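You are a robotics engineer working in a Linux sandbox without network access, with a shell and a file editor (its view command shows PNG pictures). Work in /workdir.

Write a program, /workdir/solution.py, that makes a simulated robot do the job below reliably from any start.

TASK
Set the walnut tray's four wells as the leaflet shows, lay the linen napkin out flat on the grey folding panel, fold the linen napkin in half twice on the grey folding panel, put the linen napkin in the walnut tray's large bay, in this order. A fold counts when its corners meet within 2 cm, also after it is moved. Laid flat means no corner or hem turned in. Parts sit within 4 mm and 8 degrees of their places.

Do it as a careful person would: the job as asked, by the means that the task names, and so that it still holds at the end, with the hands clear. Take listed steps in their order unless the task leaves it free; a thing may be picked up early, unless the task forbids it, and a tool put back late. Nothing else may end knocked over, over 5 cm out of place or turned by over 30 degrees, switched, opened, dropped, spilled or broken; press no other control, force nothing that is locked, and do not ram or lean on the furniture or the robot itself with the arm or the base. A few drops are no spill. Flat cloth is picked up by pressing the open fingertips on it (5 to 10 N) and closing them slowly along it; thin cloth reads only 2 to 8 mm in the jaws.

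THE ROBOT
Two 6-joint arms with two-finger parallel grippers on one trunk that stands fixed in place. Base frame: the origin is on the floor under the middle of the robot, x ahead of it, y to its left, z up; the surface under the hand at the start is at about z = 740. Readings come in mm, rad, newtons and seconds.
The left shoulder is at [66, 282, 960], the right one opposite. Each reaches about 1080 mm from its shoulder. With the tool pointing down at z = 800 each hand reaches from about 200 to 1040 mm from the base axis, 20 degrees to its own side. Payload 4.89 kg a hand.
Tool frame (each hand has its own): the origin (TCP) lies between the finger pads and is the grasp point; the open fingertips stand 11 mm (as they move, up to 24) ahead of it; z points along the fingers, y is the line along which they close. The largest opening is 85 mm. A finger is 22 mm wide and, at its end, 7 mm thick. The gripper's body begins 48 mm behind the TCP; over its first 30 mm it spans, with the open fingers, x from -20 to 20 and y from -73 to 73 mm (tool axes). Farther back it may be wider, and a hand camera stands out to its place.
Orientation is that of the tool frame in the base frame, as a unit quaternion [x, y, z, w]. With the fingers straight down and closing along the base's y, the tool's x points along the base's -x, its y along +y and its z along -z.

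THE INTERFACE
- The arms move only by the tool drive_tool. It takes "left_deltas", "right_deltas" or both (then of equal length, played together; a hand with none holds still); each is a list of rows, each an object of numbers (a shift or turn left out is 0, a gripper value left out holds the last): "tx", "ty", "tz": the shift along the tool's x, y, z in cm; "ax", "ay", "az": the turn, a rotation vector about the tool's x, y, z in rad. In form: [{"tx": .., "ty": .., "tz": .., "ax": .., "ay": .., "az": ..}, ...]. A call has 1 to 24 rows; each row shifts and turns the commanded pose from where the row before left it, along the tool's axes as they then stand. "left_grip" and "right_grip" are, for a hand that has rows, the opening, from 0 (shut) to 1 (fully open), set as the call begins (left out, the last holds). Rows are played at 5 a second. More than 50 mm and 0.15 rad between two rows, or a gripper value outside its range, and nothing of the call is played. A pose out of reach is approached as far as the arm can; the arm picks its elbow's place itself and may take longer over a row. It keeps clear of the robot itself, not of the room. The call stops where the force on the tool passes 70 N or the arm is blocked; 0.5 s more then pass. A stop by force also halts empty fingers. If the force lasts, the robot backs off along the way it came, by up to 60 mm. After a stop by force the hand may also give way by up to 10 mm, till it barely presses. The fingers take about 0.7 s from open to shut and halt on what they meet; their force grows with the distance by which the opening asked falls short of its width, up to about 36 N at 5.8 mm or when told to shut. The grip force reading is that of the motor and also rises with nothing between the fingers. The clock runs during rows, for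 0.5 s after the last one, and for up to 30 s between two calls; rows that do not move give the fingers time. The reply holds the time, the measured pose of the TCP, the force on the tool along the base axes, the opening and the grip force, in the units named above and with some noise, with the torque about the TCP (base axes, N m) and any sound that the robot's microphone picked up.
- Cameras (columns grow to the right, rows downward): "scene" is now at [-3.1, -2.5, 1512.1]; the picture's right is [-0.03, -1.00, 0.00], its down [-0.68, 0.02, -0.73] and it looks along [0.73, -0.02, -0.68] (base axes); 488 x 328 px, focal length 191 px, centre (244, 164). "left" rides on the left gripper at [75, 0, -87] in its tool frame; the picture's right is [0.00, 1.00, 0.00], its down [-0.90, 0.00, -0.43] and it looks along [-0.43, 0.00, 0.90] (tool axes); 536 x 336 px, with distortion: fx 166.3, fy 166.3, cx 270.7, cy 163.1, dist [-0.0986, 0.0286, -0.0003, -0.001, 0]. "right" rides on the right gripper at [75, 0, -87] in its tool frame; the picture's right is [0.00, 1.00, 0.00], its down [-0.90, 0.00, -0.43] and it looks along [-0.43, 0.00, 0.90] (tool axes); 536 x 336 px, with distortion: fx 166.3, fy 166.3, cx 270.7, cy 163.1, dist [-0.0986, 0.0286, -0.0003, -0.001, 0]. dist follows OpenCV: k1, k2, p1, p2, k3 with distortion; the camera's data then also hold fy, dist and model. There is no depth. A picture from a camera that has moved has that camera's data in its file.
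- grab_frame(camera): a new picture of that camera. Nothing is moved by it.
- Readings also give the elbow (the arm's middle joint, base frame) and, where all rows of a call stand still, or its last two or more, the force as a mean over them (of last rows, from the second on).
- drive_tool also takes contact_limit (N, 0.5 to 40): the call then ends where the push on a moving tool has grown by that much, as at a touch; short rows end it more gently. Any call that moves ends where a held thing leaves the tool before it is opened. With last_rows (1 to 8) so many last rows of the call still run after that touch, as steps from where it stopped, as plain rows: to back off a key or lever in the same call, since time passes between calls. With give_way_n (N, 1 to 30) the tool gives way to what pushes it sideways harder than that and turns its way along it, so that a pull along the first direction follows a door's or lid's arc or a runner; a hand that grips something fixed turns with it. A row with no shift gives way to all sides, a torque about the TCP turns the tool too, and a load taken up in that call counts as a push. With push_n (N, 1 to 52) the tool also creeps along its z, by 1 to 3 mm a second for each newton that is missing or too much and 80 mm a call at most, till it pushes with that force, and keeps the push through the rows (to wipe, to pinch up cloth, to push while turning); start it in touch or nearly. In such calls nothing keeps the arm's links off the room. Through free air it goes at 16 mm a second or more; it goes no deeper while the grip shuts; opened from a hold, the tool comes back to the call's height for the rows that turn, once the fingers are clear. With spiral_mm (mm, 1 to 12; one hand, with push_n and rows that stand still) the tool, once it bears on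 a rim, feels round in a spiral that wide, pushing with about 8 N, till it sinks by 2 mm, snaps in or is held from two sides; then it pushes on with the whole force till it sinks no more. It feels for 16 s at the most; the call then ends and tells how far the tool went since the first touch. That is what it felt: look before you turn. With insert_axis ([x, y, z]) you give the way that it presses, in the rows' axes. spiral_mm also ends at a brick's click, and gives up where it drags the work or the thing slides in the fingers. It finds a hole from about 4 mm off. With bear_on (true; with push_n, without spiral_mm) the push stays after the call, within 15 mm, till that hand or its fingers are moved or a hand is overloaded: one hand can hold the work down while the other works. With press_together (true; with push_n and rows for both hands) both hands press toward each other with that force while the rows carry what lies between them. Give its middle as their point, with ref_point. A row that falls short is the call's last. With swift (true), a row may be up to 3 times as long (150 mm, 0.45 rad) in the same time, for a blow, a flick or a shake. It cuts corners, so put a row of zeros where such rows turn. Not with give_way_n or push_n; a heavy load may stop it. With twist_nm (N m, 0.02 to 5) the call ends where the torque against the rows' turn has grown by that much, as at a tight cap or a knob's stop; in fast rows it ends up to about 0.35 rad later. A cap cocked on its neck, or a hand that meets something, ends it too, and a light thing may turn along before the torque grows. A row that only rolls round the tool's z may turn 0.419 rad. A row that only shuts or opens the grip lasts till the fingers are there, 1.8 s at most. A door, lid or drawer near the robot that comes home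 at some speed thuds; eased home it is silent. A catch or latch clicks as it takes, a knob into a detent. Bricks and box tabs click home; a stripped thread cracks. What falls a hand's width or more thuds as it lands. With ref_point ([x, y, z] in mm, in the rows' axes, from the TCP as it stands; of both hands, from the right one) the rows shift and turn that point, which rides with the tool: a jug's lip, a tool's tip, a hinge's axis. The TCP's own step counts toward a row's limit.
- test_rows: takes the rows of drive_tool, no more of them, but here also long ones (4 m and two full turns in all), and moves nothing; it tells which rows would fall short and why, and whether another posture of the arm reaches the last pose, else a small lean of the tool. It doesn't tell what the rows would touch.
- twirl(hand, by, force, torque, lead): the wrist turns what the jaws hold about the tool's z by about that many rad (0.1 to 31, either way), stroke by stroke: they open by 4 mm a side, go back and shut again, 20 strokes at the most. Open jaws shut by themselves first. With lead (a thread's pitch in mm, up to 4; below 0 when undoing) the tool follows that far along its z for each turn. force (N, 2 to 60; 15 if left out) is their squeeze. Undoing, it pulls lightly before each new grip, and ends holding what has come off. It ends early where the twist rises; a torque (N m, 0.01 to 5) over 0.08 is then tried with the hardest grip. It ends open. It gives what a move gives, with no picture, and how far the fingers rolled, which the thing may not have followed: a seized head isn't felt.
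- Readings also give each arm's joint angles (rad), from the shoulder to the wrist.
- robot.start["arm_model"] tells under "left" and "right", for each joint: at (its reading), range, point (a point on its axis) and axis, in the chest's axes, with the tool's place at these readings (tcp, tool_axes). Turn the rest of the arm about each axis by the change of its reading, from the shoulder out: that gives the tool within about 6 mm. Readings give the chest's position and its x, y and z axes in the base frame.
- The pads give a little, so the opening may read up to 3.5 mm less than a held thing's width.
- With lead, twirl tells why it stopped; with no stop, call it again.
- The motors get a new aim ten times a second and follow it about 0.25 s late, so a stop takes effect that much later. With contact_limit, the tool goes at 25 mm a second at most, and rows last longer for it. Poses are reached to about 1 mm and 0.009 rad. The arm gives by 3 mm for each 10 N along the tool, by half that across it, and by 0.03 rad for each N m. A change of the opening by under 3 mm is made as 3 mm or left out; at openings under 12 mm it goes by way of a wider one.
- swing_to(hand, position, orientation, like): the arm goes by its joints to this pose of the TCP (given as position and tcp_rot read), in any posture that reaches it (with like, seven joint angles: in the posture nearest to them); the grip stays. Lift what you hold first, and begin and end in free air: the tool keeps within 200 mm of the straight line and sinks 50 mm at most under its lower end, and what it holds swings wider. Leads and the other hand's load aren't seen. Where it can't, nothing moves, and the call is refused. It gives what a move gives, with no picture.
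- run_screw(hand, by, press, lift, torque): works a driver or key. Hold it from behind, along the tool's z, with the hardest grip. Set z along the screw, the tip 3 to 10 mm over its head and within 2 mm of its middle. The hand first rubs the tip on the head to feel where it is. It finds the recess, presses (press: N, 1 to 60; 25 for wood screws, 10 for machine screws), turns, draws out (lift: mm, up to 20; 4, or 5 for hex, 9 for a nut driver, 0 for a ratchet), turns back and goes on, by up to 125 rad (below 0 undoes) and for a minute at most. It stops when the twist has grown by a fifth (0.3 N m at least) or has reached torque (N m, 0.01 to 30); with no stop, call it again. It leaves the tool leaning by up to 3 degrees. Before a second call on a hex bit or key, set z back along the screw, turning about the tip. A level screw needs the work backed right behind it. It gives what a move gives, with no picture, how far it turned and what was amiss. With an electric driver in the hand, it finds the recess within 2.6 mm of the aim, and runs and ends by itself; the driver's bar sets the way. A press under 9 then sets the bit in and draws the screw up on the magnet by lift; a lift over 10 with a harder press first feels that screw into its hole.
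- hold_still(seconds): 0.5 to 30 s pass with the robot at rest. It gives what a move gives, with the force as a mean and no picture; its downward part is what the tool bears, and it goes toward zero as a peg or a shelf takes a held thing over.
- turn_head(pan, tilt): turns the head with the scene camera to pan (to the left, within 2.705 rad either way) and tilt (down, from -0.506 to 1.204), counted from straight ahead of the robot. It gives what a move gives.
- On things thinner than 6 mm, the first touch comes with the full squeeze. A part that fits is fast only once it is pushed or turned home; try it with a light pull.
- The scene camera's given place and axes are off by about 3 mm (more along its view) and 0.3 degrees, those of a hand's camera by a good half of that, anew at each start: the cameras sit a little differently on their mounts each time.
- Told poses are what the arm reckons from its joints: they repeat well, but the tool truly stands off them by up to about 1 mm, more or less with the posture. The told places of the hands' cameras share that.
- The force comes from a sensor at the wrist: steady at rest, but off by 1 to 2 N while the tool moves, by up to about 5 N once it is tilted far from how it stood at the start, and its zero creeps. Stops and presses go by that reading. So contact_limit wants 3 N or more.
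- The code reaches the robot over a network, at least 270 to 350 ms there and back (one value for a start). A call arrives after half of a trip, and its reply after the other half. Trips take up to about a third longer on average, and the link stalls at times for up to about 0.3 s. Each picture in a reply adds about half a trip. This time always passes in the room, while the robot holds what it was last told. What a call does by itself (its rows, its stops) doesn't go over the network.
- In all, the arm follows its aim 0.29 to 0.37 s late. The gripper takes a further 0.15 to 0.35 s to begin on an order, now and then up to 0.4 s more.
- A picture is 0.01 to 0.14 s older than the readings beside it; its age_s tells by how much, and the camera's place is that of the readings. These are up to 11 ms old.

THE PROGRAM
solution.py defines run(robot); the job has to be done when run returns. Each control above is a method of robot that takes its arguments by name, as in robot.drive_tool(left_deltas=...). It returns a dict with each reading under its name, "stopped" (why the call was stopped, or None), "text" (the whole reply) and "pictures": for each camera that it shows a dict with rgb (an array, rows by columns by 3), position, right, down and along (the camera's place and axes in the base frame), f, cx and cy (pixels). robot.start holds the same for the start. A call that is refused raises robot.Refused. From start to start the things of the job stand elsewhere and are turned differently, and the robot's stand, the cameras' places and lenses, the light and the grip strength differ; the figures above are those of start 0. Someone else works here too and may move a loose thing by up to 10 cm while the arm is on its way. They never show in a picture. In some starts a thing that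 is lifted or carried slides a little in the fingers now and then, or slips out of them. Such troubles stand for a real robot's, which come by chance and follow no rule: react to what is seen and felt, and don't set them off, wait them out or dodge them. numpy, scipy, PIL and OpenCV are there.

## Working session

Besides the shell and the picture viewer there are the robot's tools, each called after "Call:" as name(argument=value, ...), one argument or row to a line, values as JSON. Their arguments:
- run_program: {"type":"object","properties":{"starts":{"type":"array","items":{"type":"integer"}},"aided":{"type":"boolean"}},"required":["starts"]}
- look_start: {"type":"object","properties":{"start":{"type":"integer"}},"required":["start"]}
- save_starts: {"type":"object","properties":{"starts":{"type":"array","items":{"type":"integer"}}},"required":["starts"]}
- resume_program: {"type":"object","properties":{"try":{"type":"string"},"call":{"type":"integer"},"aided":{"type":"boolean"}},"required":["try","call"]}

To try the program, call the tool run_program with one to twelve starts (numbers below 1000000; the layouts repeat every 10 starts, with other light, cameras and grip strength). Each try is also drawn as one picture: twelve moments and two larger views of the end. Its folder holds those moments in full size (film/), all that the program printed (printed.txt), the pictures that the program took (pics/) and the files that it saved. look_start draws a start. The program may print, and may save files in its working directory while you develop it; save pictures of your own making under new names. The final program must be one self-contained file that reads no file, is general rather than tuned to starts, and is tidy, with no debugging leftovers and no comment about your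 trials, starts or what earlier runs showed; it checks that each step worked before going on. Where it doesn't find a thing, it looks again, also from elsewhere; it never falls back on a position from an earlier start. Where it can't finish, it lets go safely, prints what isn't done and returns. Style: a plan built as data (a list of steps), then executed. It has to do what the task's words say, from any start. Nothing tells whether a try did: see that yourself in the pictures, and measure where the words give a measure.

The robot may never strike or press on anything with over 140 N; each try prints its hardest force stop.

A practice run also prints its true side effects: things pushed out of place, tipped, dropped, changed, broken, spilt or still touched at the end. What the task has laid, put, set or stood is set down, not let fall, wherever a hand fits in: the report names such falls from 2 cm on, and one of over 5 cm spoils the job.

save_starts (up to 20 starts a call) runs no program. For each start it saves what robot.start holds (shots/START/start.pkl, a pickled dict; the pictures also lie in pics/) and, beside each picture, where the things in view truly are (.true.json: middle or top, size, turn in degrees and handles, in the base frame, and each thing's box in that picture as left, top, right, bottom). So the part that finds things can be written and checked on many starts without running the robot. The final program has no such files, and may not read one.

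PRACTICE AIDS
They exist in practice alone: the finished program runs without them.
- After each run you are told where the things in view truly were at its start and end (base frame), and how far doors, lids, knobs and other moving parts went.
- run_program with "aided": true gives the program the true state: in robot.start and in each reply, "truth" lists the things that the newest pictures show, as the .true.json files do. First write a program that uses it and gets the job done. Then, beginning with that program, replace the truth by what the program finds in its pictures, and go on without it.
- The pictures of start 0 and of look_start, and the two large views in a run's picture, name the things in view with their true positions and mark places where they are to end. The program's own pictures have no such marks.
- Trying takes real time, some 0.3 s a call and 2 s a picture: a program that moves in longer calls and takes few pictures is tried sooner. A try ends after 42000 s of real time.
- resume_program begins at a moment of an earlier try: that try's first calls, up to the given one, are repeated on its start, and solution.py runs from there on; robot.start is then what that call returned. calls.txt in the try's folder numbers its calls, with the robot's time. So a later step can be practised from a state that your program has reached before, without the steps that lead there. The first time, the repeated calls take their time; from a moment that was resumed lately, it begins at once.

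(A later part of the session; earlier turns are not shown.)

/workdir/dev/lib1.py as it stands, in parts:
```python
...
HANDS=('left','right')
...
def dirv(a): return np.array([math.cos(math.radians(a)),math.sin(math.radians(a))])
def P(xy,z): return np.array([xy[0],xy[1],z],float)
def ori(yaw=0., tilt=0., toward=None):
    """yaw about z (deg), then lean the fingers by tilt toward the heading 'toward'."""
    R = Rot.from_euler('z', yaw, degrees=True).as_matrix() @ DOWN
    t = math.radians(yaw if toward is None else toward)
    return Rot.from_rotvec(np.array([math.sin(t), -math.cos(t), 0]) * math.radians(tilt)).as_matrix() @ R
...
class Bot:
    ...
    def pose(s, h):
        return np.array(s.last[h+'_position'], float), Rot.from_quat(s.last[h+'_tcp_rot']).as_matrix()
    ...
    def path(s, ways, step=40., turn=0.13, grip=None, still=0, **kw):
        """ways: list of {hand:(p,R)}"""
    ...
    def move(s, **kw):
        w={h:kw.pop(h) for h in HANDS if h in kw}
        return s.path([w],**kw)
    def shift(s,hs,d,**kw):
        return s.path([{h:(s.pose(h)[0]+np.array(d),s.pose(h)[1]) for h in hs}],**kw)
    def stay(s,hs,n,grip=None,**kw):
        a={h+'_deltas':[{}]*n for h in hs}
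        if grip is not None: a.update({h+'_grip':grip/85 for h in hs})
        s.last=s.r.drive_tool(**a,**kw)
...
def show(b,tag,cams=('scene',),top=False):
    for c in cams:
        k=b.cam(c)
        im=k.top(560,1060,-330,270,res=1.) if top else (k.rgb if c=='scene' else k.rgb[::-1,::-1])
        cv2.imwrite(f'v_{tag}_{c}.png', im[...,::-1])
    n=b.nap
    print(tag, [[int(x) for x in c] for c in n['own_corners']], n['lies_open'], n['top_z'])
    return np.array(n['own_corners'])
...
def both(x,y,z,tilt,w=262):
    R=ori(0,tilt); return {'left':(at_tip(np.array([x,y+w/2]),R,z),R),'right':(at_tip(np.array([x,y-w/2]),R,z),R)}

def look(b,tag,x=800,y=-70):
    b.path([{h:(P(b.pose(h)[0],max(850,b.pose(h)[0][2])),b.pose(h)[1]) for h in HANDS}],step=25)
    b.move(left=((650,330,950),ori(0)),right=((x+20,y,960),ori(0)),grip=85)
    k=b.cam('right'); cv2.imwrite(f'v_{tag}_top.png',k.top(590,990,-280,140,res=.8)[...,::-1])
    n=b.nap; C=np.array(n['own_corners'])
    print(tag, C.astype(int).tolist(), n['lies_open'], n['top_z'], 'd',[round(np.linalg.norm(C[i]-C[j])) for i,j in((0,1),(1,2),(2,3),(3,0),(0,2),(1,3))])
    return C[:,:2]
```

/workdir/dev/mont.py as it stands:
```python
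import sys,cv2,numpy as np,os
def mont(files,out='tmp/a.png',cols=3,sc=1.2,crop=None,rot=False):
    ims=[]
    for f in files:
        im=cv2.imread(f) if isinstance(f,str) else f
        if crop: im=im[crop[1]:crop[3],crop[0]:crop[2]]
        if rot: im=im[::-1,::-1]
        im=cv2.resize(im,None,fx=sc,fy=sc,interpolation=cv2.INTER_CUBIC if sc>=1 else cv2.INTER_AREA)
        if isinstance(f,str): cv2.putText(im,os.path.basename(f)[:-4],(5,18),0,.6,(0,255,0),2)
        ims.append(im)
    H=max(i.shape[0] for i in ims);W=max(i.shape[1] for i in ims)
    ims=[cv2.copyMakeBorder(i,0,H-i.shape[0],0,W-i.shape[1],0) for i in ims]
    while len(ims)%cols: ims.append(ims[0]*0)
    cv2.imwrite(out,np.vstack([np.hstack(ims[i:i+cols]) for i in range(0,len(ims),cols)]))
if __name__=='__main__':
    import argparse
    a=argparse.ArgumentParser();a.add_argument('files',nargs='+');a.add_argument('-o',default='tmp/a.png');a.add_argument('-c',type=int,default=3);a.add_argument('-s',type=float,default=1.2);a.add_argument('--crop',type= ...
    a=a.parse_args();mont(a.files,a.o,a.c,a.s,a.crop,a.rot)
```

View /workdir/tmp/a.png

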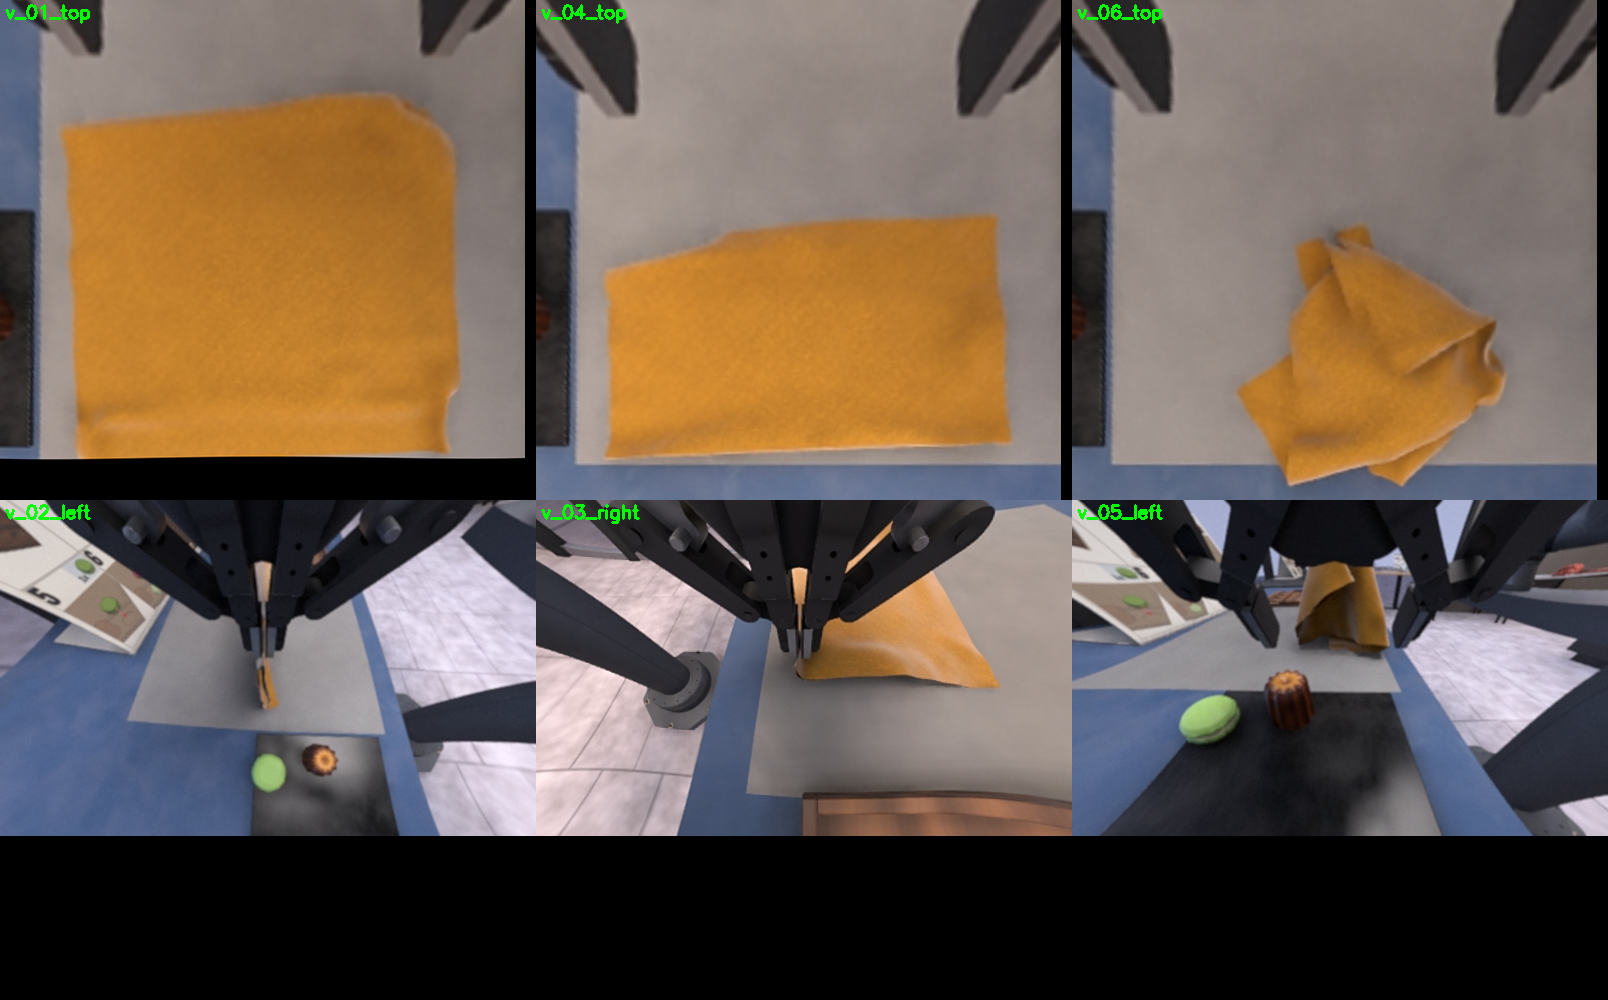

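```bash
cd /workdir && cat > dev/e6.py <<'E'
def run(robot):
    b=Bot(robot)
    t=time.time()
    b.path([both(1010,-70,300,55),both(1000,-70,262,52),both(880,-70,190,38),both(780,-70,90,20),both(720,-70,30,5),both(660,-70,15,0)],step=15)
    show(b,'00',HANDS)
    b.stay(HANDS,3,grip=40)
    show(b,'01',HANDS)
    b.shift(HANDS,(15,0,20))
    show(b,'02',HANDS)
    b.stay(HANDS,20)
    show(b,'03',HANDS)
    C=look(b,'04')
    print(time.time()-t)
E
cat dev/lib1.py dev/e6.py > solution.py
```

```text
(no output)
```

Call:
resume_program(
  try="005_start0",
  call=28,
  aided=true,
)

```text
start 0: the program ran to its end; ended at 85 s after 16 calls; force stops 0; side effects: none; picture: runs/008_start0/film.png
truly, at the start (base frame, mm): walnut tray middle [814.0, -429.0, 748.0], turned 92.0 degrees; espresso tumbler middle [742.0, 311.0, 773.0], turned -92.0 degrees; mousse glass middle [641.0, 291.0, 771.0], turned -137.0 degrees; fluted cake middle [738.0, 148.0, 765.0], turned -48.0 degrees; pistachio macaron middle [805.0, 165.0, 756.0], turned -179.0 degrees; raspberry macaron middle [764.0, 431.0, 751.0], turned -95.0 degrees; linen napkin middle [1008.0, 349.0, 749.0], its own corners [[986.0, 214.0, 741.0], [872.0, 244.0, 742.0], [1000.0, 499.0, 777.0], [1082.0, 463.0, 741.0]], 45% lying open; grey folding panel top [830.0, -100.0, 740.0], turned 0.0 degrees; walnut tray's large bay top [776.0, -431.0, 747.0], turned 92.0 degrees; slate platter middle [730.0, 215.0, 742.0], turned -90.0 degrees
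truly, at the end (base frame, mm): walnut tray middle [814.0, -429.0, 748.0], turned 92.0 degrees; espresso tumbler middle [742.0, 311.0, 773.0], turned -92.0 degrees; mousse glass middle [641.0, 291.0, 771.0], turned -137.0 degrees; fluted cake middle [738.0, 148.0, 765.0], turned -48.0 degrees; pistachio macaron middle [805.0, 165.0, 756.0], turned -179.0 degrees; raspberry macaron middle [764.0, 431.0, 751.0], turned -95.0 degrees; linen napkin middle [787.0, -71.0, 742.0], its own corners [[949.0, -225.0, 744.0], [639.0, -219.0, 744.0], [633.0, 80.0, 741.0], [888.0, 77.0, 741.0]], 92% lying open; grey folding panel top [830.0, -100.0, 740.0], turned 0.0 degrees; walnut tray's large bay top [776.0, -431.0, 747.0], turned 92.0 degrees; slate platter middle [730.0, 215.0, 742.0], turned -90.0 degrees; leaflet middle [1143.0, -233.0, 873.0], turned -97.0 degrees
00 [[949, -225, 744], [645, -202, 763], [640, 61, 758], [888, 77, 741]] 0.89 774.0
01 [[949, -225, 744], [639, -219, 744], [633, 80, 741], [888, 77, 741]] 0.92 758.0
02 [[949, -225, 744], [639, -219, 744], [633, 80, 741], [888, 77, 741]] 0.92 758.0
03 [[949, -225, 744], [639, -219, 744], [633, 80, 741], [888, 77, 741]] 0.92 758.0
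04 [[949, -225, 744], [639, -219, 744], [633, 80, 741], [888, 77, 741]] 0.92 758.0 d [310, 299, 255, 308, 439, 387]
57.078580379486084
```

```bash
cd /workdir && D=$(ls -d runs/* | tail -1); python3 dev/mont.py $D/v_0[013]*png -c 2 -s 3 --crop 170 110 360 220 -o tmp/b.png; python3 dev/mont.py tmp/b.png $D/v_04_top.png -c 2 -s 0.8; cat $D/calls.txt | tr '\n' ';' | tail -c 500
```

```text
7.5 s drive_tool;22 47.8 s grab_frame;23 48.3 s grab_frame;24 49.9 s drive_tool;25 54.0 s drive_tool;26 54.4 s grab_frame;27 54.8 s grab_frame;28 58.0 s drive_tool;29 63.7 s drive_tool;30 68.4 s drive_tool;31 68.7 s grab_frame;32 69.2 s grab_frame;33 71.5 s drive_tool;34 71.9 s grab_frame;35 72.3 s grab_frame;36 73.6 s drive_tool;37 73.9 s grab_frame;38 74.3 s grab_frame;39 79.4 s drive_tool;40 79.7 s grab_frame;41 80.2 s grab_frame;42 81.9 s drive_tool;43 84.5 s drive_tool;44 84.8 s grab_frame;
```

View /workdir/tmp/a.png

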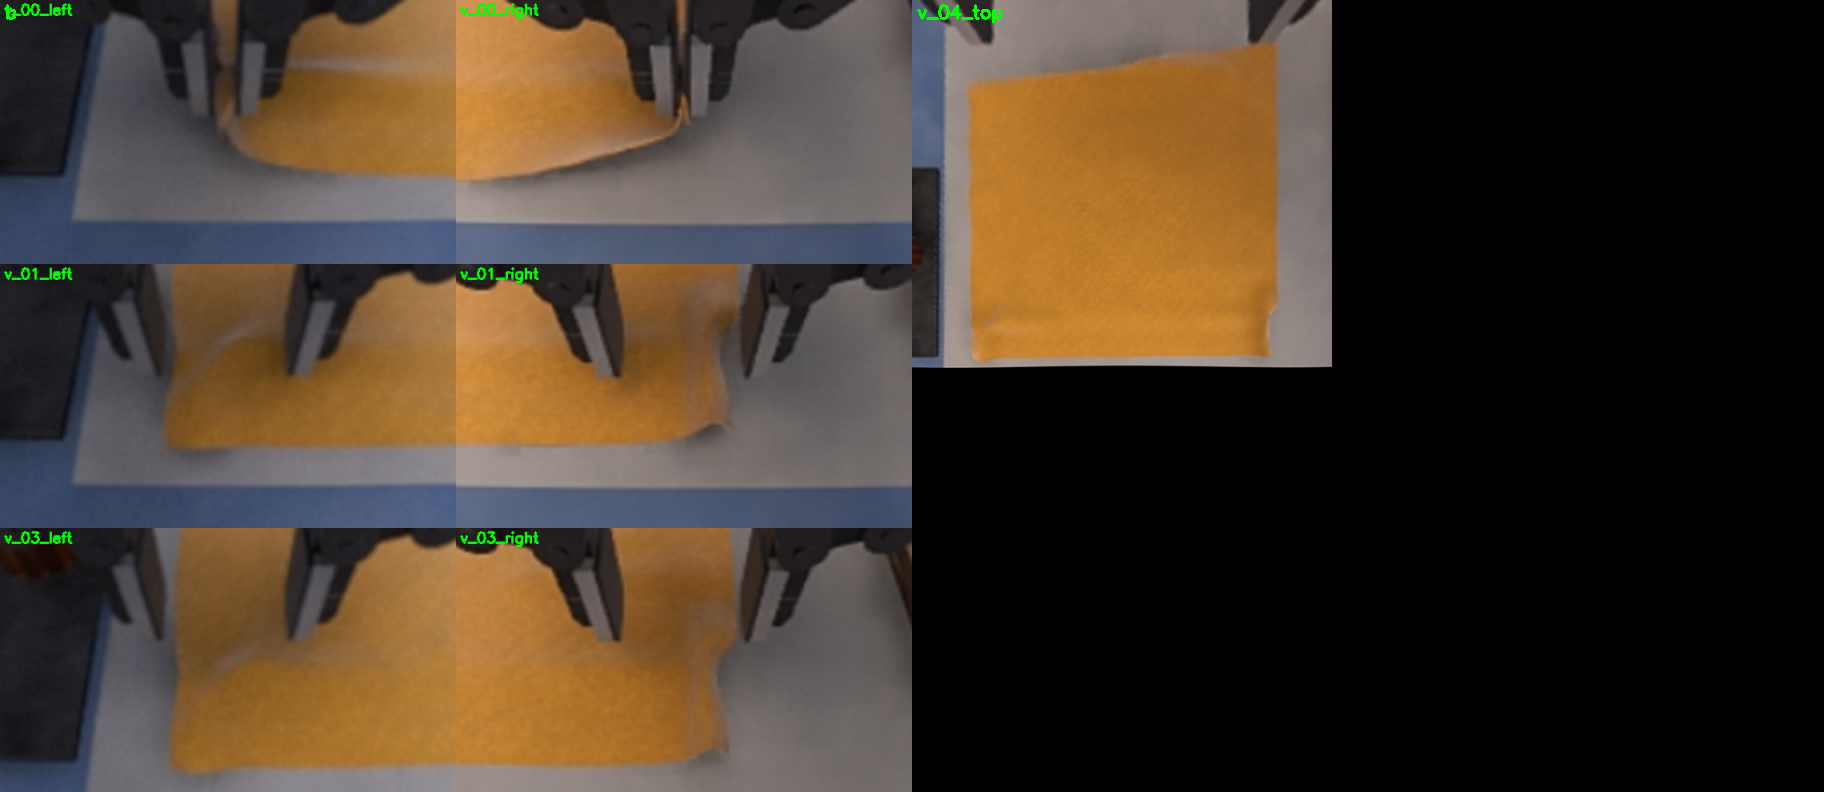

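```bash
cd /workdir && cat > dev/e7.py <<'E'
def run(robot):
    b=Bot(robot)
    t=time.time()
    b.path([both(590,-70,320,0)],step=20,still=5)
    show(b,'00',HANDS)
    b.path([both(590,-70,290,0),both(680,-70,230,0),both(800,-70,110,10),both(880,-70,30,20),both(930,-70,15,25)],step=15)
    show(b,'01',HANDS)
    b.stay(HANDS,3,grip=40)
    show(b,'02',HANDS)
    C=look(b,'04')
    b.move(right=((680,-250,810),ori(90,0)))
    show(b,'05',('right',))
    print(time.time()-t)
E
cat dev/lib1.py dev/e7.py > solution.py
```

```text
(no output)
```

Call:
resume_program(
  try="005_start0",
  call=28,
  aided=true,
)

```text
start 0: the program ran to its end; ended at 86 s after 15 calls; force stops 0; side effects: none; picture: runs/009_start0/film.png
truly, at the start (base frame, mm): walnut tray middle [814.0, -429.0, 748.0], turned 92.0 degrees; espresso tumbler middle [742.0, 311.0, 773.0], turned -92.0 degrees; mousse glass middle [641.0, 291.0, 771.0], turned -137.0 degrees; fluted cake middle [738.0, 148.0, 765.0], turned -48.0 degrees; pistachio macaron middle [805.0, 165.0, 756.0], turned -179.0 degrees; raspberry macaron middle [764.0, 431.0, 751.0], turned -95.0 degrees; linen napkin middle [1008.0, 349.0, 749.0], its own corners [[986.0, 214.0, 741.0], [872.0, 244.0, 742.0], [1000.0, 499.0, 777.0], [1082.0, 463.0, 741.0]], 45% lying open; grey folding panel top [830.0, -100.0, 740.0], turned 0.0 degrees; walnut tray's large bay top [776.0, -431.0, 747.0], turned 92.0 degrees; slate platter middle [730.0, 215.0, 742.0], turned -90.0 degrees
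truly, at the end (base frame, mm): walnut tray middle [814.0, -429.0, 748.0], turned 92.0 degrees; espresso tumbler middle [742.0, 311.0, 773.0], turned -92.0 degrees; mousse glass middle [641.0, 291.0, 771.0], turned -137.0 degrees; fluted cake middle [738.0, 148.0, 765.0], turned -48.0 degrees; pistachio macaron middle [805.0, 165.0, 756.0], turned -179.0 degrees; raspberry macaron middle [764.0, 431.0, 751.0], turned -95.0 degrees; linen napkin middle [831.0, -83.0, 742.0], its own corners [[699.0, -256.0, 741.0], [909.0, -215.0, 747.0], [910.0, 78.0, 748.0], [672.0, 50.0, 742.0]], 82% lying open; grey folding panel top [830.0, -100.0, 740.0], turned 0.0 degrees; walnut tray's large bay top [776.0, -431.0, 747.0], turned 92.0 degrees; slate platter middle [730.0, 215.0, 742.0], turned -90.0 degrees
00 [[606, -237, 796], [574, -203, 1068], [570, 61, 1064], [586, 63, 785]] 0.16 1078.0
01 [[699, -256, 741], [911, -203, 760], [910, 62, 756], [672, 50, 742]] 0.81 773.0
02 [[699, -256, 741], [909, -215, 747], [910, 78, 748], [672, 50, 742]] 0.82 757.0
04 [[699, -256, 741], [909, -215, 747], [910, 78, 748], [672, 50, 742]] 0.82 757.0 d [214, 293, 240, 307, 395, 356]
05 [[699, -256, 741], [909, -215, 747], [910, 78, 748], [672, 50, 742]] 0.82 757.0
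69.0883207321167
```

```bash
cd /workdir && D=$(ls -d runs/* | tail -1); python3 dev/mont.py $D/v_00_left.png $D/v_01_right.png $D/v_02_right.png $D/v_02_left.png $D/v_05*png $D/v_04_top.png -c 3 -s 1
```

```text
(no output)
```

View /workdir/tmp/a.png

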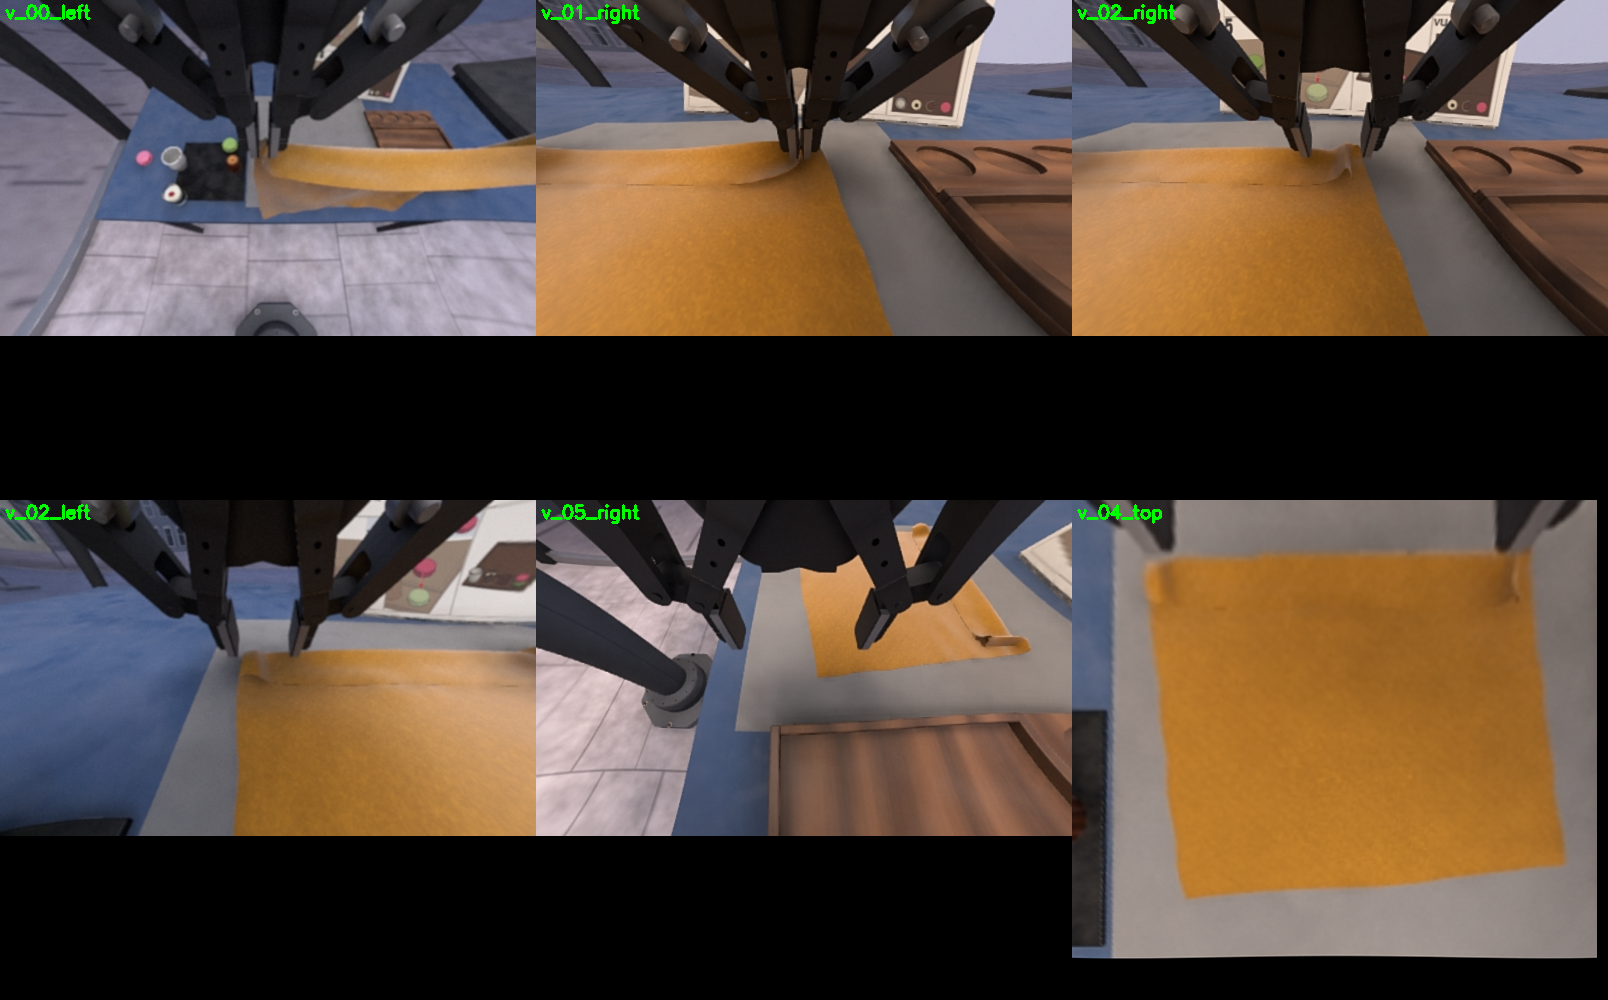

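```bash
cd /workdir
cat > dev/e8.py <<'E'
def run(robot):
    b=Bot(robot); out={}
    def keep(tag,c):
        r=robot.grab_frame(camera=c); T=r.get('truth'); T=T.get('things') if isinstance(T,dict) else T
        out[tag]=dict(pic=r['pictures'][c],truth=T,pose=b.pose(c) if c!='scene' else None)
        for t in T:
            if t['name']=='linen napkin': b.nap=t
    keep('s0','scene'); C=np.array(b.nap['own_corners'])
    b.move(left=((800,280,1050),ori(0)),right=((820,-400,1050),ori(0)))
    keep('L0','left'); keep('R0','right'); keep('s1','scene')
    m=(C[1]+C[2])[:2]/2
    b.move(left=(P(m+[60,0],880),ori(0,20)),right=((900,-270,980),ori(0,60)))
    keep('L1','left'); keep('R1','right')
    T={t['name']:t for t in out['R0']['truth']}; tray=T['walnut tray']; c=np.array(tray['centre'][:2]); 
    b.move(left=(P(C[2][:2]+[10,0],820),ori(0,15)),right=(P(c+[30,0],920),ori(0)))
    keep('L2','left'); keep('R2','right')
    w=c+dirv(tray['yaw']-90)*118
    b.move(left=((740,230,920),ori(0)),right=(P(w+[20,0],830),ori(0,15)))
    keep('L3','left'); keep('R3','right')
    b.move(left=((700,130,920),ori(-60)),right=(P(w,830),ori(70,15,0)))
    keep('L4','left'); keep('R4','right')
    pickle.dump(out,open('survey.pkl','wb'))
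E
cat dev/lib1.py dev/e8.py > solution.py
```

```text
(no output)
```

Call:
run_program(
  starts=[20,21,22,23,24,25,26,27,28,29],
  aided=true,
)

```text
start 20: the program ran to its end; ended at 20 s after 17 calls; force stops 0; side effects: none; picture: runs/010_start20/film.png
truly, at the start (base frame, mm): walnut tray middle [814.0, -429.0, 748.0], turned 92.0 degrees; espresso tumbler middle [742.0, 311.0, 773.0], turned -92.0 degrees; mousse glass middle [641.0, 291.0, 771.0], turned -137.0 degrees; fluted cake middle [738.0, 148.0, 765.0], turned -48.0 degrees; pistachio macaron middle [805.0, 165.0, 756.0], turned -179.0 degrees; raspberry macaron middle [764.0, 431.0, 751.0], turned -95.0 degrees; linen napkin middle [1008.0, 349.0, 749.0], its own corners [[986.0, 214.0, 741.0], [872.0, 244.0, 742.0], [1000.0, 499.0, 777.0], [1082.0, 463.0, 741.0]], 45% lying open; grey folding panel top [830.0, -100.0, 740.0], turned 0.0 degrees; walnut tray's large bay top [776.0, -431.0, 747.0], turned 92.0 degrees; slate platter middle [730.0, 215.0, 742.0], turned -90.0 degrees
truly, at the end (base frame, mm): walnut tray middle [814.0, -429.0, 748.0], turned 92.0 degrees; espresso tumbler middle [742.0, 311.0, 773.0], turned -92.0 degrees; mousse glass middle [641.0, 291.0, 771.0], turned -137.0 degrees; fluted cake middle [738.0, 148.0, 765.0], turned -48.0 degrees; pistachio macaron middle [805.0, 165.0, 756.0], turned -179.0 degrees; raspberry macaron middle [764.0, 431.0, 751.0], turned -95.0 degrees; linen napkin middle [1008.0, 349.0, 749.0], its own corners [[986.0, 214.0, 741.0], [872.0, 244.0, 742.0], [1000.0, 499.0, 777.0], [1082.0, 463.0, 741.0]], 45% lying open; grey folding panel top [830.0, -100.0, 740.0], turned 0.0 degrees; walnut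 tray's large bay top [776.0, -431.0, 747.0], turned 92.0 degrees; slate platter middle [730.0, 215.0, 742.0], turned -90.0 degrees; leaflet middle [1143.0, -233.0, 873.0], turned -97.0 degrees

start 21: the program ran to its end; ended at 20 s after 17 calls; force stops 0; side effects: none; picture: runs/010_start21/film.png
truly, at the start (base frame, mm): walnut tray middle [846.0, -443.0, 748.0], turned -48.0 degrees; espresso tumbler middle [787.0, 299.0, 768.0], turned -165.0 degrees; mousse glass middle [602.0, 34.0, 769.0], turned 90.0 degrees; fluted cake middle [635.0, 100.0, 765.0], turned -130.0 degrees; pistachio macaron middle [720.0, 43.0, 756.0], turned -65.0 degrees; raspberry macaron middle [702.0, 174.0, 756.0], turned -157.0 degrees; linen napkin middle [991.0, 209.0, 748.0], its own corners [[961.0, 67.0, 741.0], [845.0, 124.0, 742.0], [969.0, 378.0, 741.0], [1105.0, 307.0, 741.0]], 48% lying open; grey folding panel top [830.0, -200.0, 740.0], turned 0.0 degrees; walnut tray's large bay top [874.0, -417.0, 747.0], turned -48.0 degrees; slate platter middle [718.0, 116.0, 742.0], turned -94.0 degrees
truly, at the end (base frame, mm): walnut tray middle [846.0, -443.0, 748.0], turned -48.0 degrees; espresso tumbler middle [787.0, 299.0, 768.0], turned -165.0 degrees; mousse glass middle [602.0, 34.0, 769.0], turned 90.0 degrees; fluted cake middle [635.0, 100.0, 765.0], turned -130.0 degrees; pistachio macaron middle [720.0, 43.0, 756.0], turned -65.0 degrees; raspberry macaron middle [702.0, 174.0, 756.0], turned -157.0 degrees; linen napkin middle [991.0, 209.0, 748.0], its own corners [[961.0, 67.0, 741.0], [845.0, 124.0, 742.0], [969.0, 378.0, 741.0], [1105.0, 307.0, 741.0]], 48% lying open; grey folding panel top [830.0, -200.0, 740.0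], turned 0.0 degrees; walnut tray's large bay top [874.0, -417.0, 747.0], turned -48.0 degrees; slate platter middle [718.0, 116.0, 742.0], turned -94.0 degrees; leaflet middle [1163.0, -366.0, 873.0], turned -89.0 degrees

start 22: the program ran to its end; ended at 19 s after 17 calls; force stops 0; side effects: none; picture: runs/010_start22/film.png
truly, at the start (base frame, mm): walnut tray middle [864.0, -445.0, 748.0], turned 147.0 degrees; espresso tumbler middle [759.0, 170.0, 773.0], turned -72.0 degrees; mousse glass middle [687.0, 55.0, 771.0], turned -111.0 degrees; fluted cake middle [657.0, 146.0, 765.0], turned 28.0 degrees; pistachio macaron middle [782.0, 32.0, 756.0], turned -172.0 degrees; raspberry macaron middle [762.0, 287.0, 751.0], turned -29.0 degrees; linen napkin middle [960.0, 204.0, 749.0], its own corners [[986.0, 64.0, 741.0], [855.0, 73.0, 743.0], [875.0, 351.0, 741.0], [1062.0, 333.0, 741.0]], 47% lying open; grey folding panel top [830.0, -200.0, 740.0], turned 0.0 degrees; walnut tray's large bay top [844.0, -476.0, 747.0], turned 147.0 degrees; slate platter middle [717.0, 128.0, 742.0], turned -89.0 degrees
truly, at the end (base frame, mm): walnut tray middle [864.0, -445.0, 748.0], turned 147.0 degrees; espresso tumbler middle [759.0, 170.0, 773.0], turned -72.0 degrees; mousse glass middle [687.0, 55.0, 771.0], turned -111.0 degrees; fluted cake middle [657.0, 146.0, 765.0], turned 28.0 degrees; pistachio macaron middle [782.0, 32.0, 756.0], turned -172.0 degrees; raspberry macaron middle [762.0, 287.0, 751.0], turned -29.0 degrees; linen napkin middle [960.0, 204.0, 749.0], its own corners [[986.0, 64.0, 741.0], [855.0, 73.0, 743.0], [875.0, 351.0, 741.0], [1062.0, 333.0, 741.0]], 47% lying open; grey folding panel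 top [830.0, -200.0, 740.0], turned 0.0 degrees; walnut tray's large bay top [844.0, -476.0, 747.0], turned 147.0 degrees; slate platter middle [717.0, 128.0, 742.0], turned -89.0 degrees; leaflet middle [1180.0, -318.0, 873.0], turned -92.0 degrees

start 23: the program ran to its end; ended at 21 s after 17 calls; force stops 0; side effects: none; picture: runs/010_start23/film.png
truly, at the start (base frame, mm): walnut tray middle [772.0, -373.0, 748.0], turned -165.0 degrees; espresso tumbler middle [630.0, 159.0, 773.0], turned -65.0 degrees; mousse glass middle [868.0, 385.0, 766.0], turned -80.0 degrees; fluted cake middle [795.0, 299.0, 765.0], turned -19.0 degrees; pistachio macaron middle [800.0, 197.0, 756.0], turned 2.0 degrees; raspberry macaron middle [770.0, 423.0, 751.0], turned -126.0 degrees; linen napkin middle [999.0, 253.0, 750.0], its own corners [[973.0, 112.0, 741.0], [855.0, 163.0, 742.0], [1002.0, 404.0, 778.0], [1095.0, 357.0, 741.0]], 44% lying open; grey folding panel top [830.0, -100.0, 740.0], turned 0.0 degrees; walnut tray's large bay top [782.0, -410.0, 747.0], turned -165.0 degrees; slate platter middle [715.0, 230.0, 742.0], turned -90.0 degrees
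truly, at the end (base frame, mm): walnut tray middle [772.0, -373.0, 748.0], turned -165.0 degrees; espresso tumbler middle [630.0, 159.0, 773.0], turned -65.0 degrees; mousse glass middle [868.0, 385.0, 766.0], turned -80.0 degrees; fluted cake middle [795.0, 299.0, 765.0], turned -19.0 degrees; pistachio macaron middle [800.0, 197.0, 756.0], turned 2.0 degrees; raspberry macaron middle [770.0, 423.0, 751.0], turned -126.0 degrees; linen napkin middle [999.0, 253.0, 750.0], its own corners [[973.0, 112.0, 741.0], [855.0, 163.0, 742.0], [1002.0, 404.0, 778.0], [1095.0, 357.0, 741.0]], 44% lying open; grey folding panel top [830.0, -100.0, 740.0], turned 0.0 degrees; walnut tray's large bay top [782.0, -410.0, 747.0], turned -165.0 degrees; slate platter middle [715.0, 230.0, 742.0], turned -90.0 degrees; leaflet middle [1109.0, -131.0, 873.0], turned -81.0 degrees

start 24: the program ran to its end; ended at 19 s after 17 calls; force stops 0; side effects: none; picture: runs/010_start24/film.png
truly, at the start (base frame, mm): walnut tray middle [831.0, -428.0, 748.0], turned 103.0 degrees; espresso tumbler middle [789.0, 310.0, 773.0], turned 23.0 degrees; mousse glass middle [645.0, 137.0, 771.0], turned 39.0 degrees; fluted cake middle [797.0, 220.0, 765.0], turned 148.0 degrees; pistachio macaron middle [643.0, 223.0, 756.0], turned 111.0 degrees; raspberry macaron middle [724.0, 409.0, 751.0], turned 125.0 degrees; linen napkin middle [983.0, 324.0, 749.0], its own corners [[999.0, 182.0, 741.0], [868.0, 201.0, 742.0], [905.0, 474.0, 741.0], [1053.0, 450.0, 741.0]], 48% lying open; grey folding panel top [830.0, -100.0, 740.0], turned 0.0 degrees; walnut tray's large bay top [794.0, -437.0, 747.0], turned 103.0 degrees; slate platter middle [716.0, 220.0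, 742.0], turned -95.0 degrees
truly, at the end (base frame, mm): walnut tray middle [831.0, -428.0, 748.0], turned 103.0 degrees; espresso tumbler middle [789.0, 310.0, 773.0], turned 23.0 degrees; mousse glass middle [645.0, 137.0, 771.0], turned 39.0 degrees; fluted cake middle [797.0, 220.0, 765.0], turned 148.0 degrees; pistachio macaron middle [643.0, 223.0, 756.0], turned 111.0 degrees; raspberry macaron middle [724.0, 409.0, 751.0], turned 125.0 degrees; linen napkin middle [983.0, 324.0, 749.0], its own corners [[999.0, 182.0, 741.0], [868.0, 201.0, 742.0], [905.0, 474.0, 741.0], [1053.0, 450.0, 741.0]], 48% lying open; grey folding panel top [830.0, -100.0, 740.0], turned 0.0 degrees; walnut tray's large bay top [794.0, -437.0, 747.0], turned 103.0 degrees; slate platter middle [716.0, 220.0, 742.0], turned -95.0 degrees; leaflet middle [1145.0, -243.0, 873.0], turned -85.0 degrees

start 25: the program ran to its end; ended at 20 s after 17 calls; force stops 0; side effects: none; picture: runs/010_start25/film.png
truly, at the start (base frame, mm): walnut tray middle [811.0, -616.0, 748.0], turned 164.0 degrees; espresso tumbler middle [720.0, 334.0, 768.0], turned 173.0 degrees; mousse glass middle [609.0, -87.0, 766.0], turned 150.0 degrees; fluted cake middle [707.0, 234.0, 764.0], turned -36.0 degrees; pistachio macaron middle [858.0, 271.0, 751.0], turned -173.0 degrees; raspberry macaron middle [648.0, 72.0, 756.0], turned 34.0 degrees; linen napkin middle [978.0, 216.0, 748.0], its own corners [[1019.0, 77.0, 741.0], [892.0, 69.0, 742.0], [875.0, 354.0, 741.0], [1034.0, 354.0, 741.0]], 49% lying open; grey folding panel top [830.0, -200.0, 740.0], turned 0.0 degrees; walnut tray's large bay top [800.0, -653.0, 747.0], turned 164.0 degrees; slate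 platter middle [717.0, 121.0, 742.0], turned -89.0 degrees
truly, at the end (base frame, mm): walnut tray middle [811.0, -616.0, 748.0], turned 164.0 degrees; espresso tumbler middle [720.0, 334.0, 768.0], turned 173.0 degrees; mousse glass middle [609.0, -87.0, 766.0], turned 150.0 degrees; fluted cake middle [707.0, 234.0, 764.0], turned -36.0 degrees; pistachio macaron middle [858.0, 271.0, 751.0], turned -173.0 degrees; raspberry macaron middle [648.0, 72.0, 756.0], turned 34.0 degrees; linen napkin middle [978.0, 216.0, 748.0], its own corners [[1019.0, 77.0, 741.0], [892.0, 69.0, 742.0], [875.0, 354.0, 741.0], [1034.0, 354.0, 741.0]], 49% lying open; grey folding panel top [830.0, -200.0, 740.0], turned 0.0 degrees; walnut tray's large bay top [800.0, -653.0, 747.0], turned 164.0 degrees; slate platter middle [717.0, 121.0, 742.0], turned -89.0 degrees; leaflet middle [1123.0, -398.0, 873.0], turned -91.0 degrees

start 26: the program ran to its end; ended at 19 s after 17 calls; force stops 0; side effects: none; picture: runs/010_start26/film.png
truly, at the start (base frame, mm): walnut tray middle [848.0, -434.0, 748.0], turned -95.0 degrees; espresso tumbler middle [689.0, 170.0, 773.0], turned -63.0 degrees; mousse glass middle [649.0, 73.0, 771.0], turned -56.0 degrees; fluted cake middle [645.0, 261.0, 760.0], turned 33.0 degrees; pistachio macaron middle [768.0, 23.0, 756.0], turned 18.0 degrees; raspberry macaron middle [715.0, 279.0, 751.0], turned 82.0 degrees; linen napkin middle [1011.0, 180.0, 751.0], its own corners [[1025.0, 38.0, 741.0], [896.0, 54.0, 742.0], [937.0, 335.0, 741.0], [1088.0, 306.0, 742.0]], 47% lying open; grey folding panel top [830.0, -200.0, 740.0], turned 0.0 degrees; walnut tray's large bay top [886.0, -438.0, 747.0], turned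 -95.0 degrees; slate platter middle [723.0, 110.0, 742.0], turned -89.0 degrees
truly, at the end (base frame, mm): walnut tray middle [848.0, -434.0, 748.0], turned -95.0 degrees; espresso tumbler middle [689.0, 170.0, 773.0], turned -63.0 degrees; mousse glass middle [649.0, 73.0, 771.0], turned -56.0 degrees; fluted cake middle [645.0, 261.0, 760.0], turned 33.0 degrees; pistachio macaron middle [768.0, 23.0, 756.0], turned 18.0 degrees; raspberry macaron middle [715.0, 279.0, 751.0], turned 82.0 degrees; linen napkin middle [1011.0, 180.0, 751.0], its own corners [[1025.0, 38.0, 741.0], [896.0, 54.0, 742.0], [937.0, 335.0, 741.0], [1088.0, 306.0, 742.0]], 47% lying open; grey folding panel top [830.0, -200.0, 740.0], turned 0.0 degrees; walnut tray's large bay top [886.0, -438.0, 747.0], turned -95.0 degrees; slate platter middle [723.0, 110.0, 742.0], turned -89.0 degrees

start 27: the program ran to its end; ended at 21 s after 17 calls; force stops 0; side effects: none; picture: runs/010_start27/film.png
truly, at the start (base frame, mm): walnut tray middle [810.0, -435.0, 748.0], turned -41.0 degrees; espresso tumbler middle [857.0, 275.0, 768.0], turned -41.0 degrees; mousse glass middle [633.0, 32.0, 769.0], turned 148.0 degrees; fluted cake middle [757.0, 32.0, 765.0], turned 88.0 degrees; pistachio macaron middle [604.0, 108.0, 754.0], turned -10.0 degrees; raspberry macaron middle [753.0, 128.0, 756.0], turned 7.0 degrees; linen napkin middle [999.0, 136.0, 748.0], its own corners [[973.0, 1.0, 741.0], [862.0, 36.0, 742.0], [950.0, 297.0, 741.0], [1085.0, 242.0, 741.0]], 48% lying open; grey folding panel top [830.0, -200.0, 740.0], turned 0.0 degrees; walnut tray's large bay top [835.0, -406.0, 747.0], turned -41.0 degrees; slate platter middle [716.0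, 140.0, 742.0], turned -94.0 degrees
truly, at the end (base frame, mm): walnut tray middle [810.0, -435.0, 748.0], turned -41.0 degrees; espresso tumbler middle [857.0, 275.0, 768.0], turned -41.0 degrees; mousse glass middle [633.0, 32.0, 769.0], turned 148.0 degrees; fluted cake middle [757.0, 32.0, 765.0], turned 88.0 degrees; pistachio macaron middle [604.0, 108.0, 754.0], turned -10.0 degrees; raspberry macaron middle [753.0, 128.0, 756.0], turned 7.0 degrees; linen napkin middle [999.0, 136.0, 748.0], its own corners [[973.0, 1.0, 741.0], [862.0, 36.0, 742.0], [950.0, 297.0, 741.0], [1085.0, 242.0, 741.0]], 48% lying open; grey folding panel top [830.0, -200.0, 740.0], turned 0.0 degrees; walnut tray's large bay top [835.0, -406.0, 747.0], turned -41.0 degrees; slate platter middle [716.0, 140.0, 742.0], turned -94.0 degrees; leaflet middle [1153.0, -391.0, 873.0], turned -90.0 degrees

start 28: the program ran to its end; ended at 23 s after 17 calls; force stops 0; side effects: none; picture: runs/010_start28/film.png
truly, at the start (base frame, mm): walnut tray middle [816.0, -458.0, 748.0], turned 109.0 degrees; espresso tumbler middle [789.0, 337.0, 773.0], turned -90.0 degrees; mousse glass middle [599.0, 54.0, 766.0], turned 38.0 degrees; fluted cake middle [695.0, 462.0, 760.0], turned 17.0 degrees; pistachio macaron middle [692.0, 348.0, 756.0], turned -86.0 degrees; raspberry macaron middle [627.0, 279.0, 755.0], turned 132.0 degrees; linen napkin middle [982.0, 348.0, 749.0], its own corners [[939.0, 210.0, 741.0], [831.0, 276.0, 741.0], [968.0, 517.0, 741.0], [1094.0, 436.0, 741.0]], 48% lying open; grey folding panel top [830.0, -50.0, 740.0], turned 0.0 degrees; walnut tray's large bay top [780.0, -470.0, 747.0], turned 109.0 degrees; slate platter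 middle [730.0, 272.0, 742.0], turned -90.0 degrees
truly, at the end (base frame, mm): walnut tray middle [816.0, -458.0, 748.0], turned 109.0 degrees; espresso tumbler middle [789.0, 337.0, 773.0], turned -90.0 degrees; mousse glass middle [599.0, 54.0, 766.0], turned 38.0 degrees; fluted cake middle [695.0, 462.0, 760.0], turned 17.0 degrees; pistachio macaron middle [692.0, 348.0, 756.0], turned -86.0 degrees; raspberry macaron middle [627.0, 279.0, 755.0], turned 132.0 degrees; linen napkin middle [982.0, 348.0, 749.0], its own corners [[939.0, 210.0, 741.0], [831.0, 276.0, 741.0], [968.0, 517.0, 741.0], [1094.0, 436.0, 741.0]], 48% lying open; grey folding panel top [830.0, -50.0, 740.0], turned 0.0 degrees; walnut tray's large bay top [780.0, -470.0, 747.0], turned 109.0 degrees; slate platter middle [730.0, 272.0, 742.0], turned -90.0 degrees; leaflet middle [1147.0, -249.0, 873.0], turned -87.0 degrees

start 29: the program ran to its end; ended at 22 s after 17 calls; force stops 0; side effects: none; picture: runs/010_start29/film.png
truly, at the start (base frame, mm): walnut tray middle [842.0, -484.0, 748.0], turned 113.0 degrees; espresso tumbler middle [660.0, 376.0, 772.0], turned 55.0 degrees; mousse glass middle [790.0, 420.0, 766.0], turned -88.0 degrees; fluted cake middle [619.0, 277.0, 764.0], turned -73.0 degrees; pistachio macaron middle [748.0, 249.0, 756.0], turned -48.0 degrees; raspberry macaron middle [638.0, 191.0, 756.0], turned 59.0 degrees; linen napkin middle [1016.0, 359.0, 750.0], its own corners [[1024.0, 215.0, 741.0], [899.0, 247.0, 741.0], [954.0, 509.0, 768.0], [1092.0, 484.0, 741.0]], 43% lying open; grey folding panel top [830.0, -50.0, 740.0], turned 0.0 degrees; walnut tray's large bay top [807.0, -499.0, 747.0], turned 113.0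 degrees; slate platter middle [728.0, 264.0, 742.0], turned -92.0 degrees
truly, at the end (base frame, mm): walnut tray middle [842.0, -484.0, 748.0], turned 113.0 degrees; espresso tumbler middle [660.0, 376.0, 772.0], turned 55.0 degrees; mousse glass middle [790.0, 420.0, 766.0], turned -88.0 degrees; fluted cake middle [619.0, 277.0, 764.0], turned -73.0 degrees; pistachio macaron middle [748.0, 249.0, 756.0], turned -48.0 degrees; raspberry macaron middle [638.0, 191.0, 756.0], turned 59.0 degrees; linen napkin middle [1016.0, 359.0, 750.0], its own corners [[1024.0, 215.0, 741.0], [899.0, 247.0, 741.0], [954.0, 509.0, 768.0], [1092.0, 484.0, 741.0]], 43% lying open; grey folding panel top [830.0, -50.0, 740.0], turned 0.0 degrees; walnut tray's large bay top [807.0, -499.0, 747.0], turned 113.0 degrees; slate platter middle [728.0, 264.0, 742.0], turned -92.0 degrees; leaflet middle [1164.0, -273.0, 873.0], turned -88.0 degrees
```

```bash
cd /workdir; python3 - <<'E'
import pickle,glob,sys,cv2,numpy as np
sys.path.insert(0,'dev'); from mont import mont
S=[pickle.load(open(f,'rb')) for f in sorted(glob.glob('runs/*_start2?/survey.pkl'))]
mont([s['L1']['pic']['rgb'][::-1,::-1,::-1][110:336,90:440] for s in S],'tmp/a.png',4,1.3)
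mont([s['R1']['pic']['rgb'][::-1,::-1,::-1][120:300,130:420] for s in S],'tmp/b.png',5,1.2)
E
```

```text
(no output)
```

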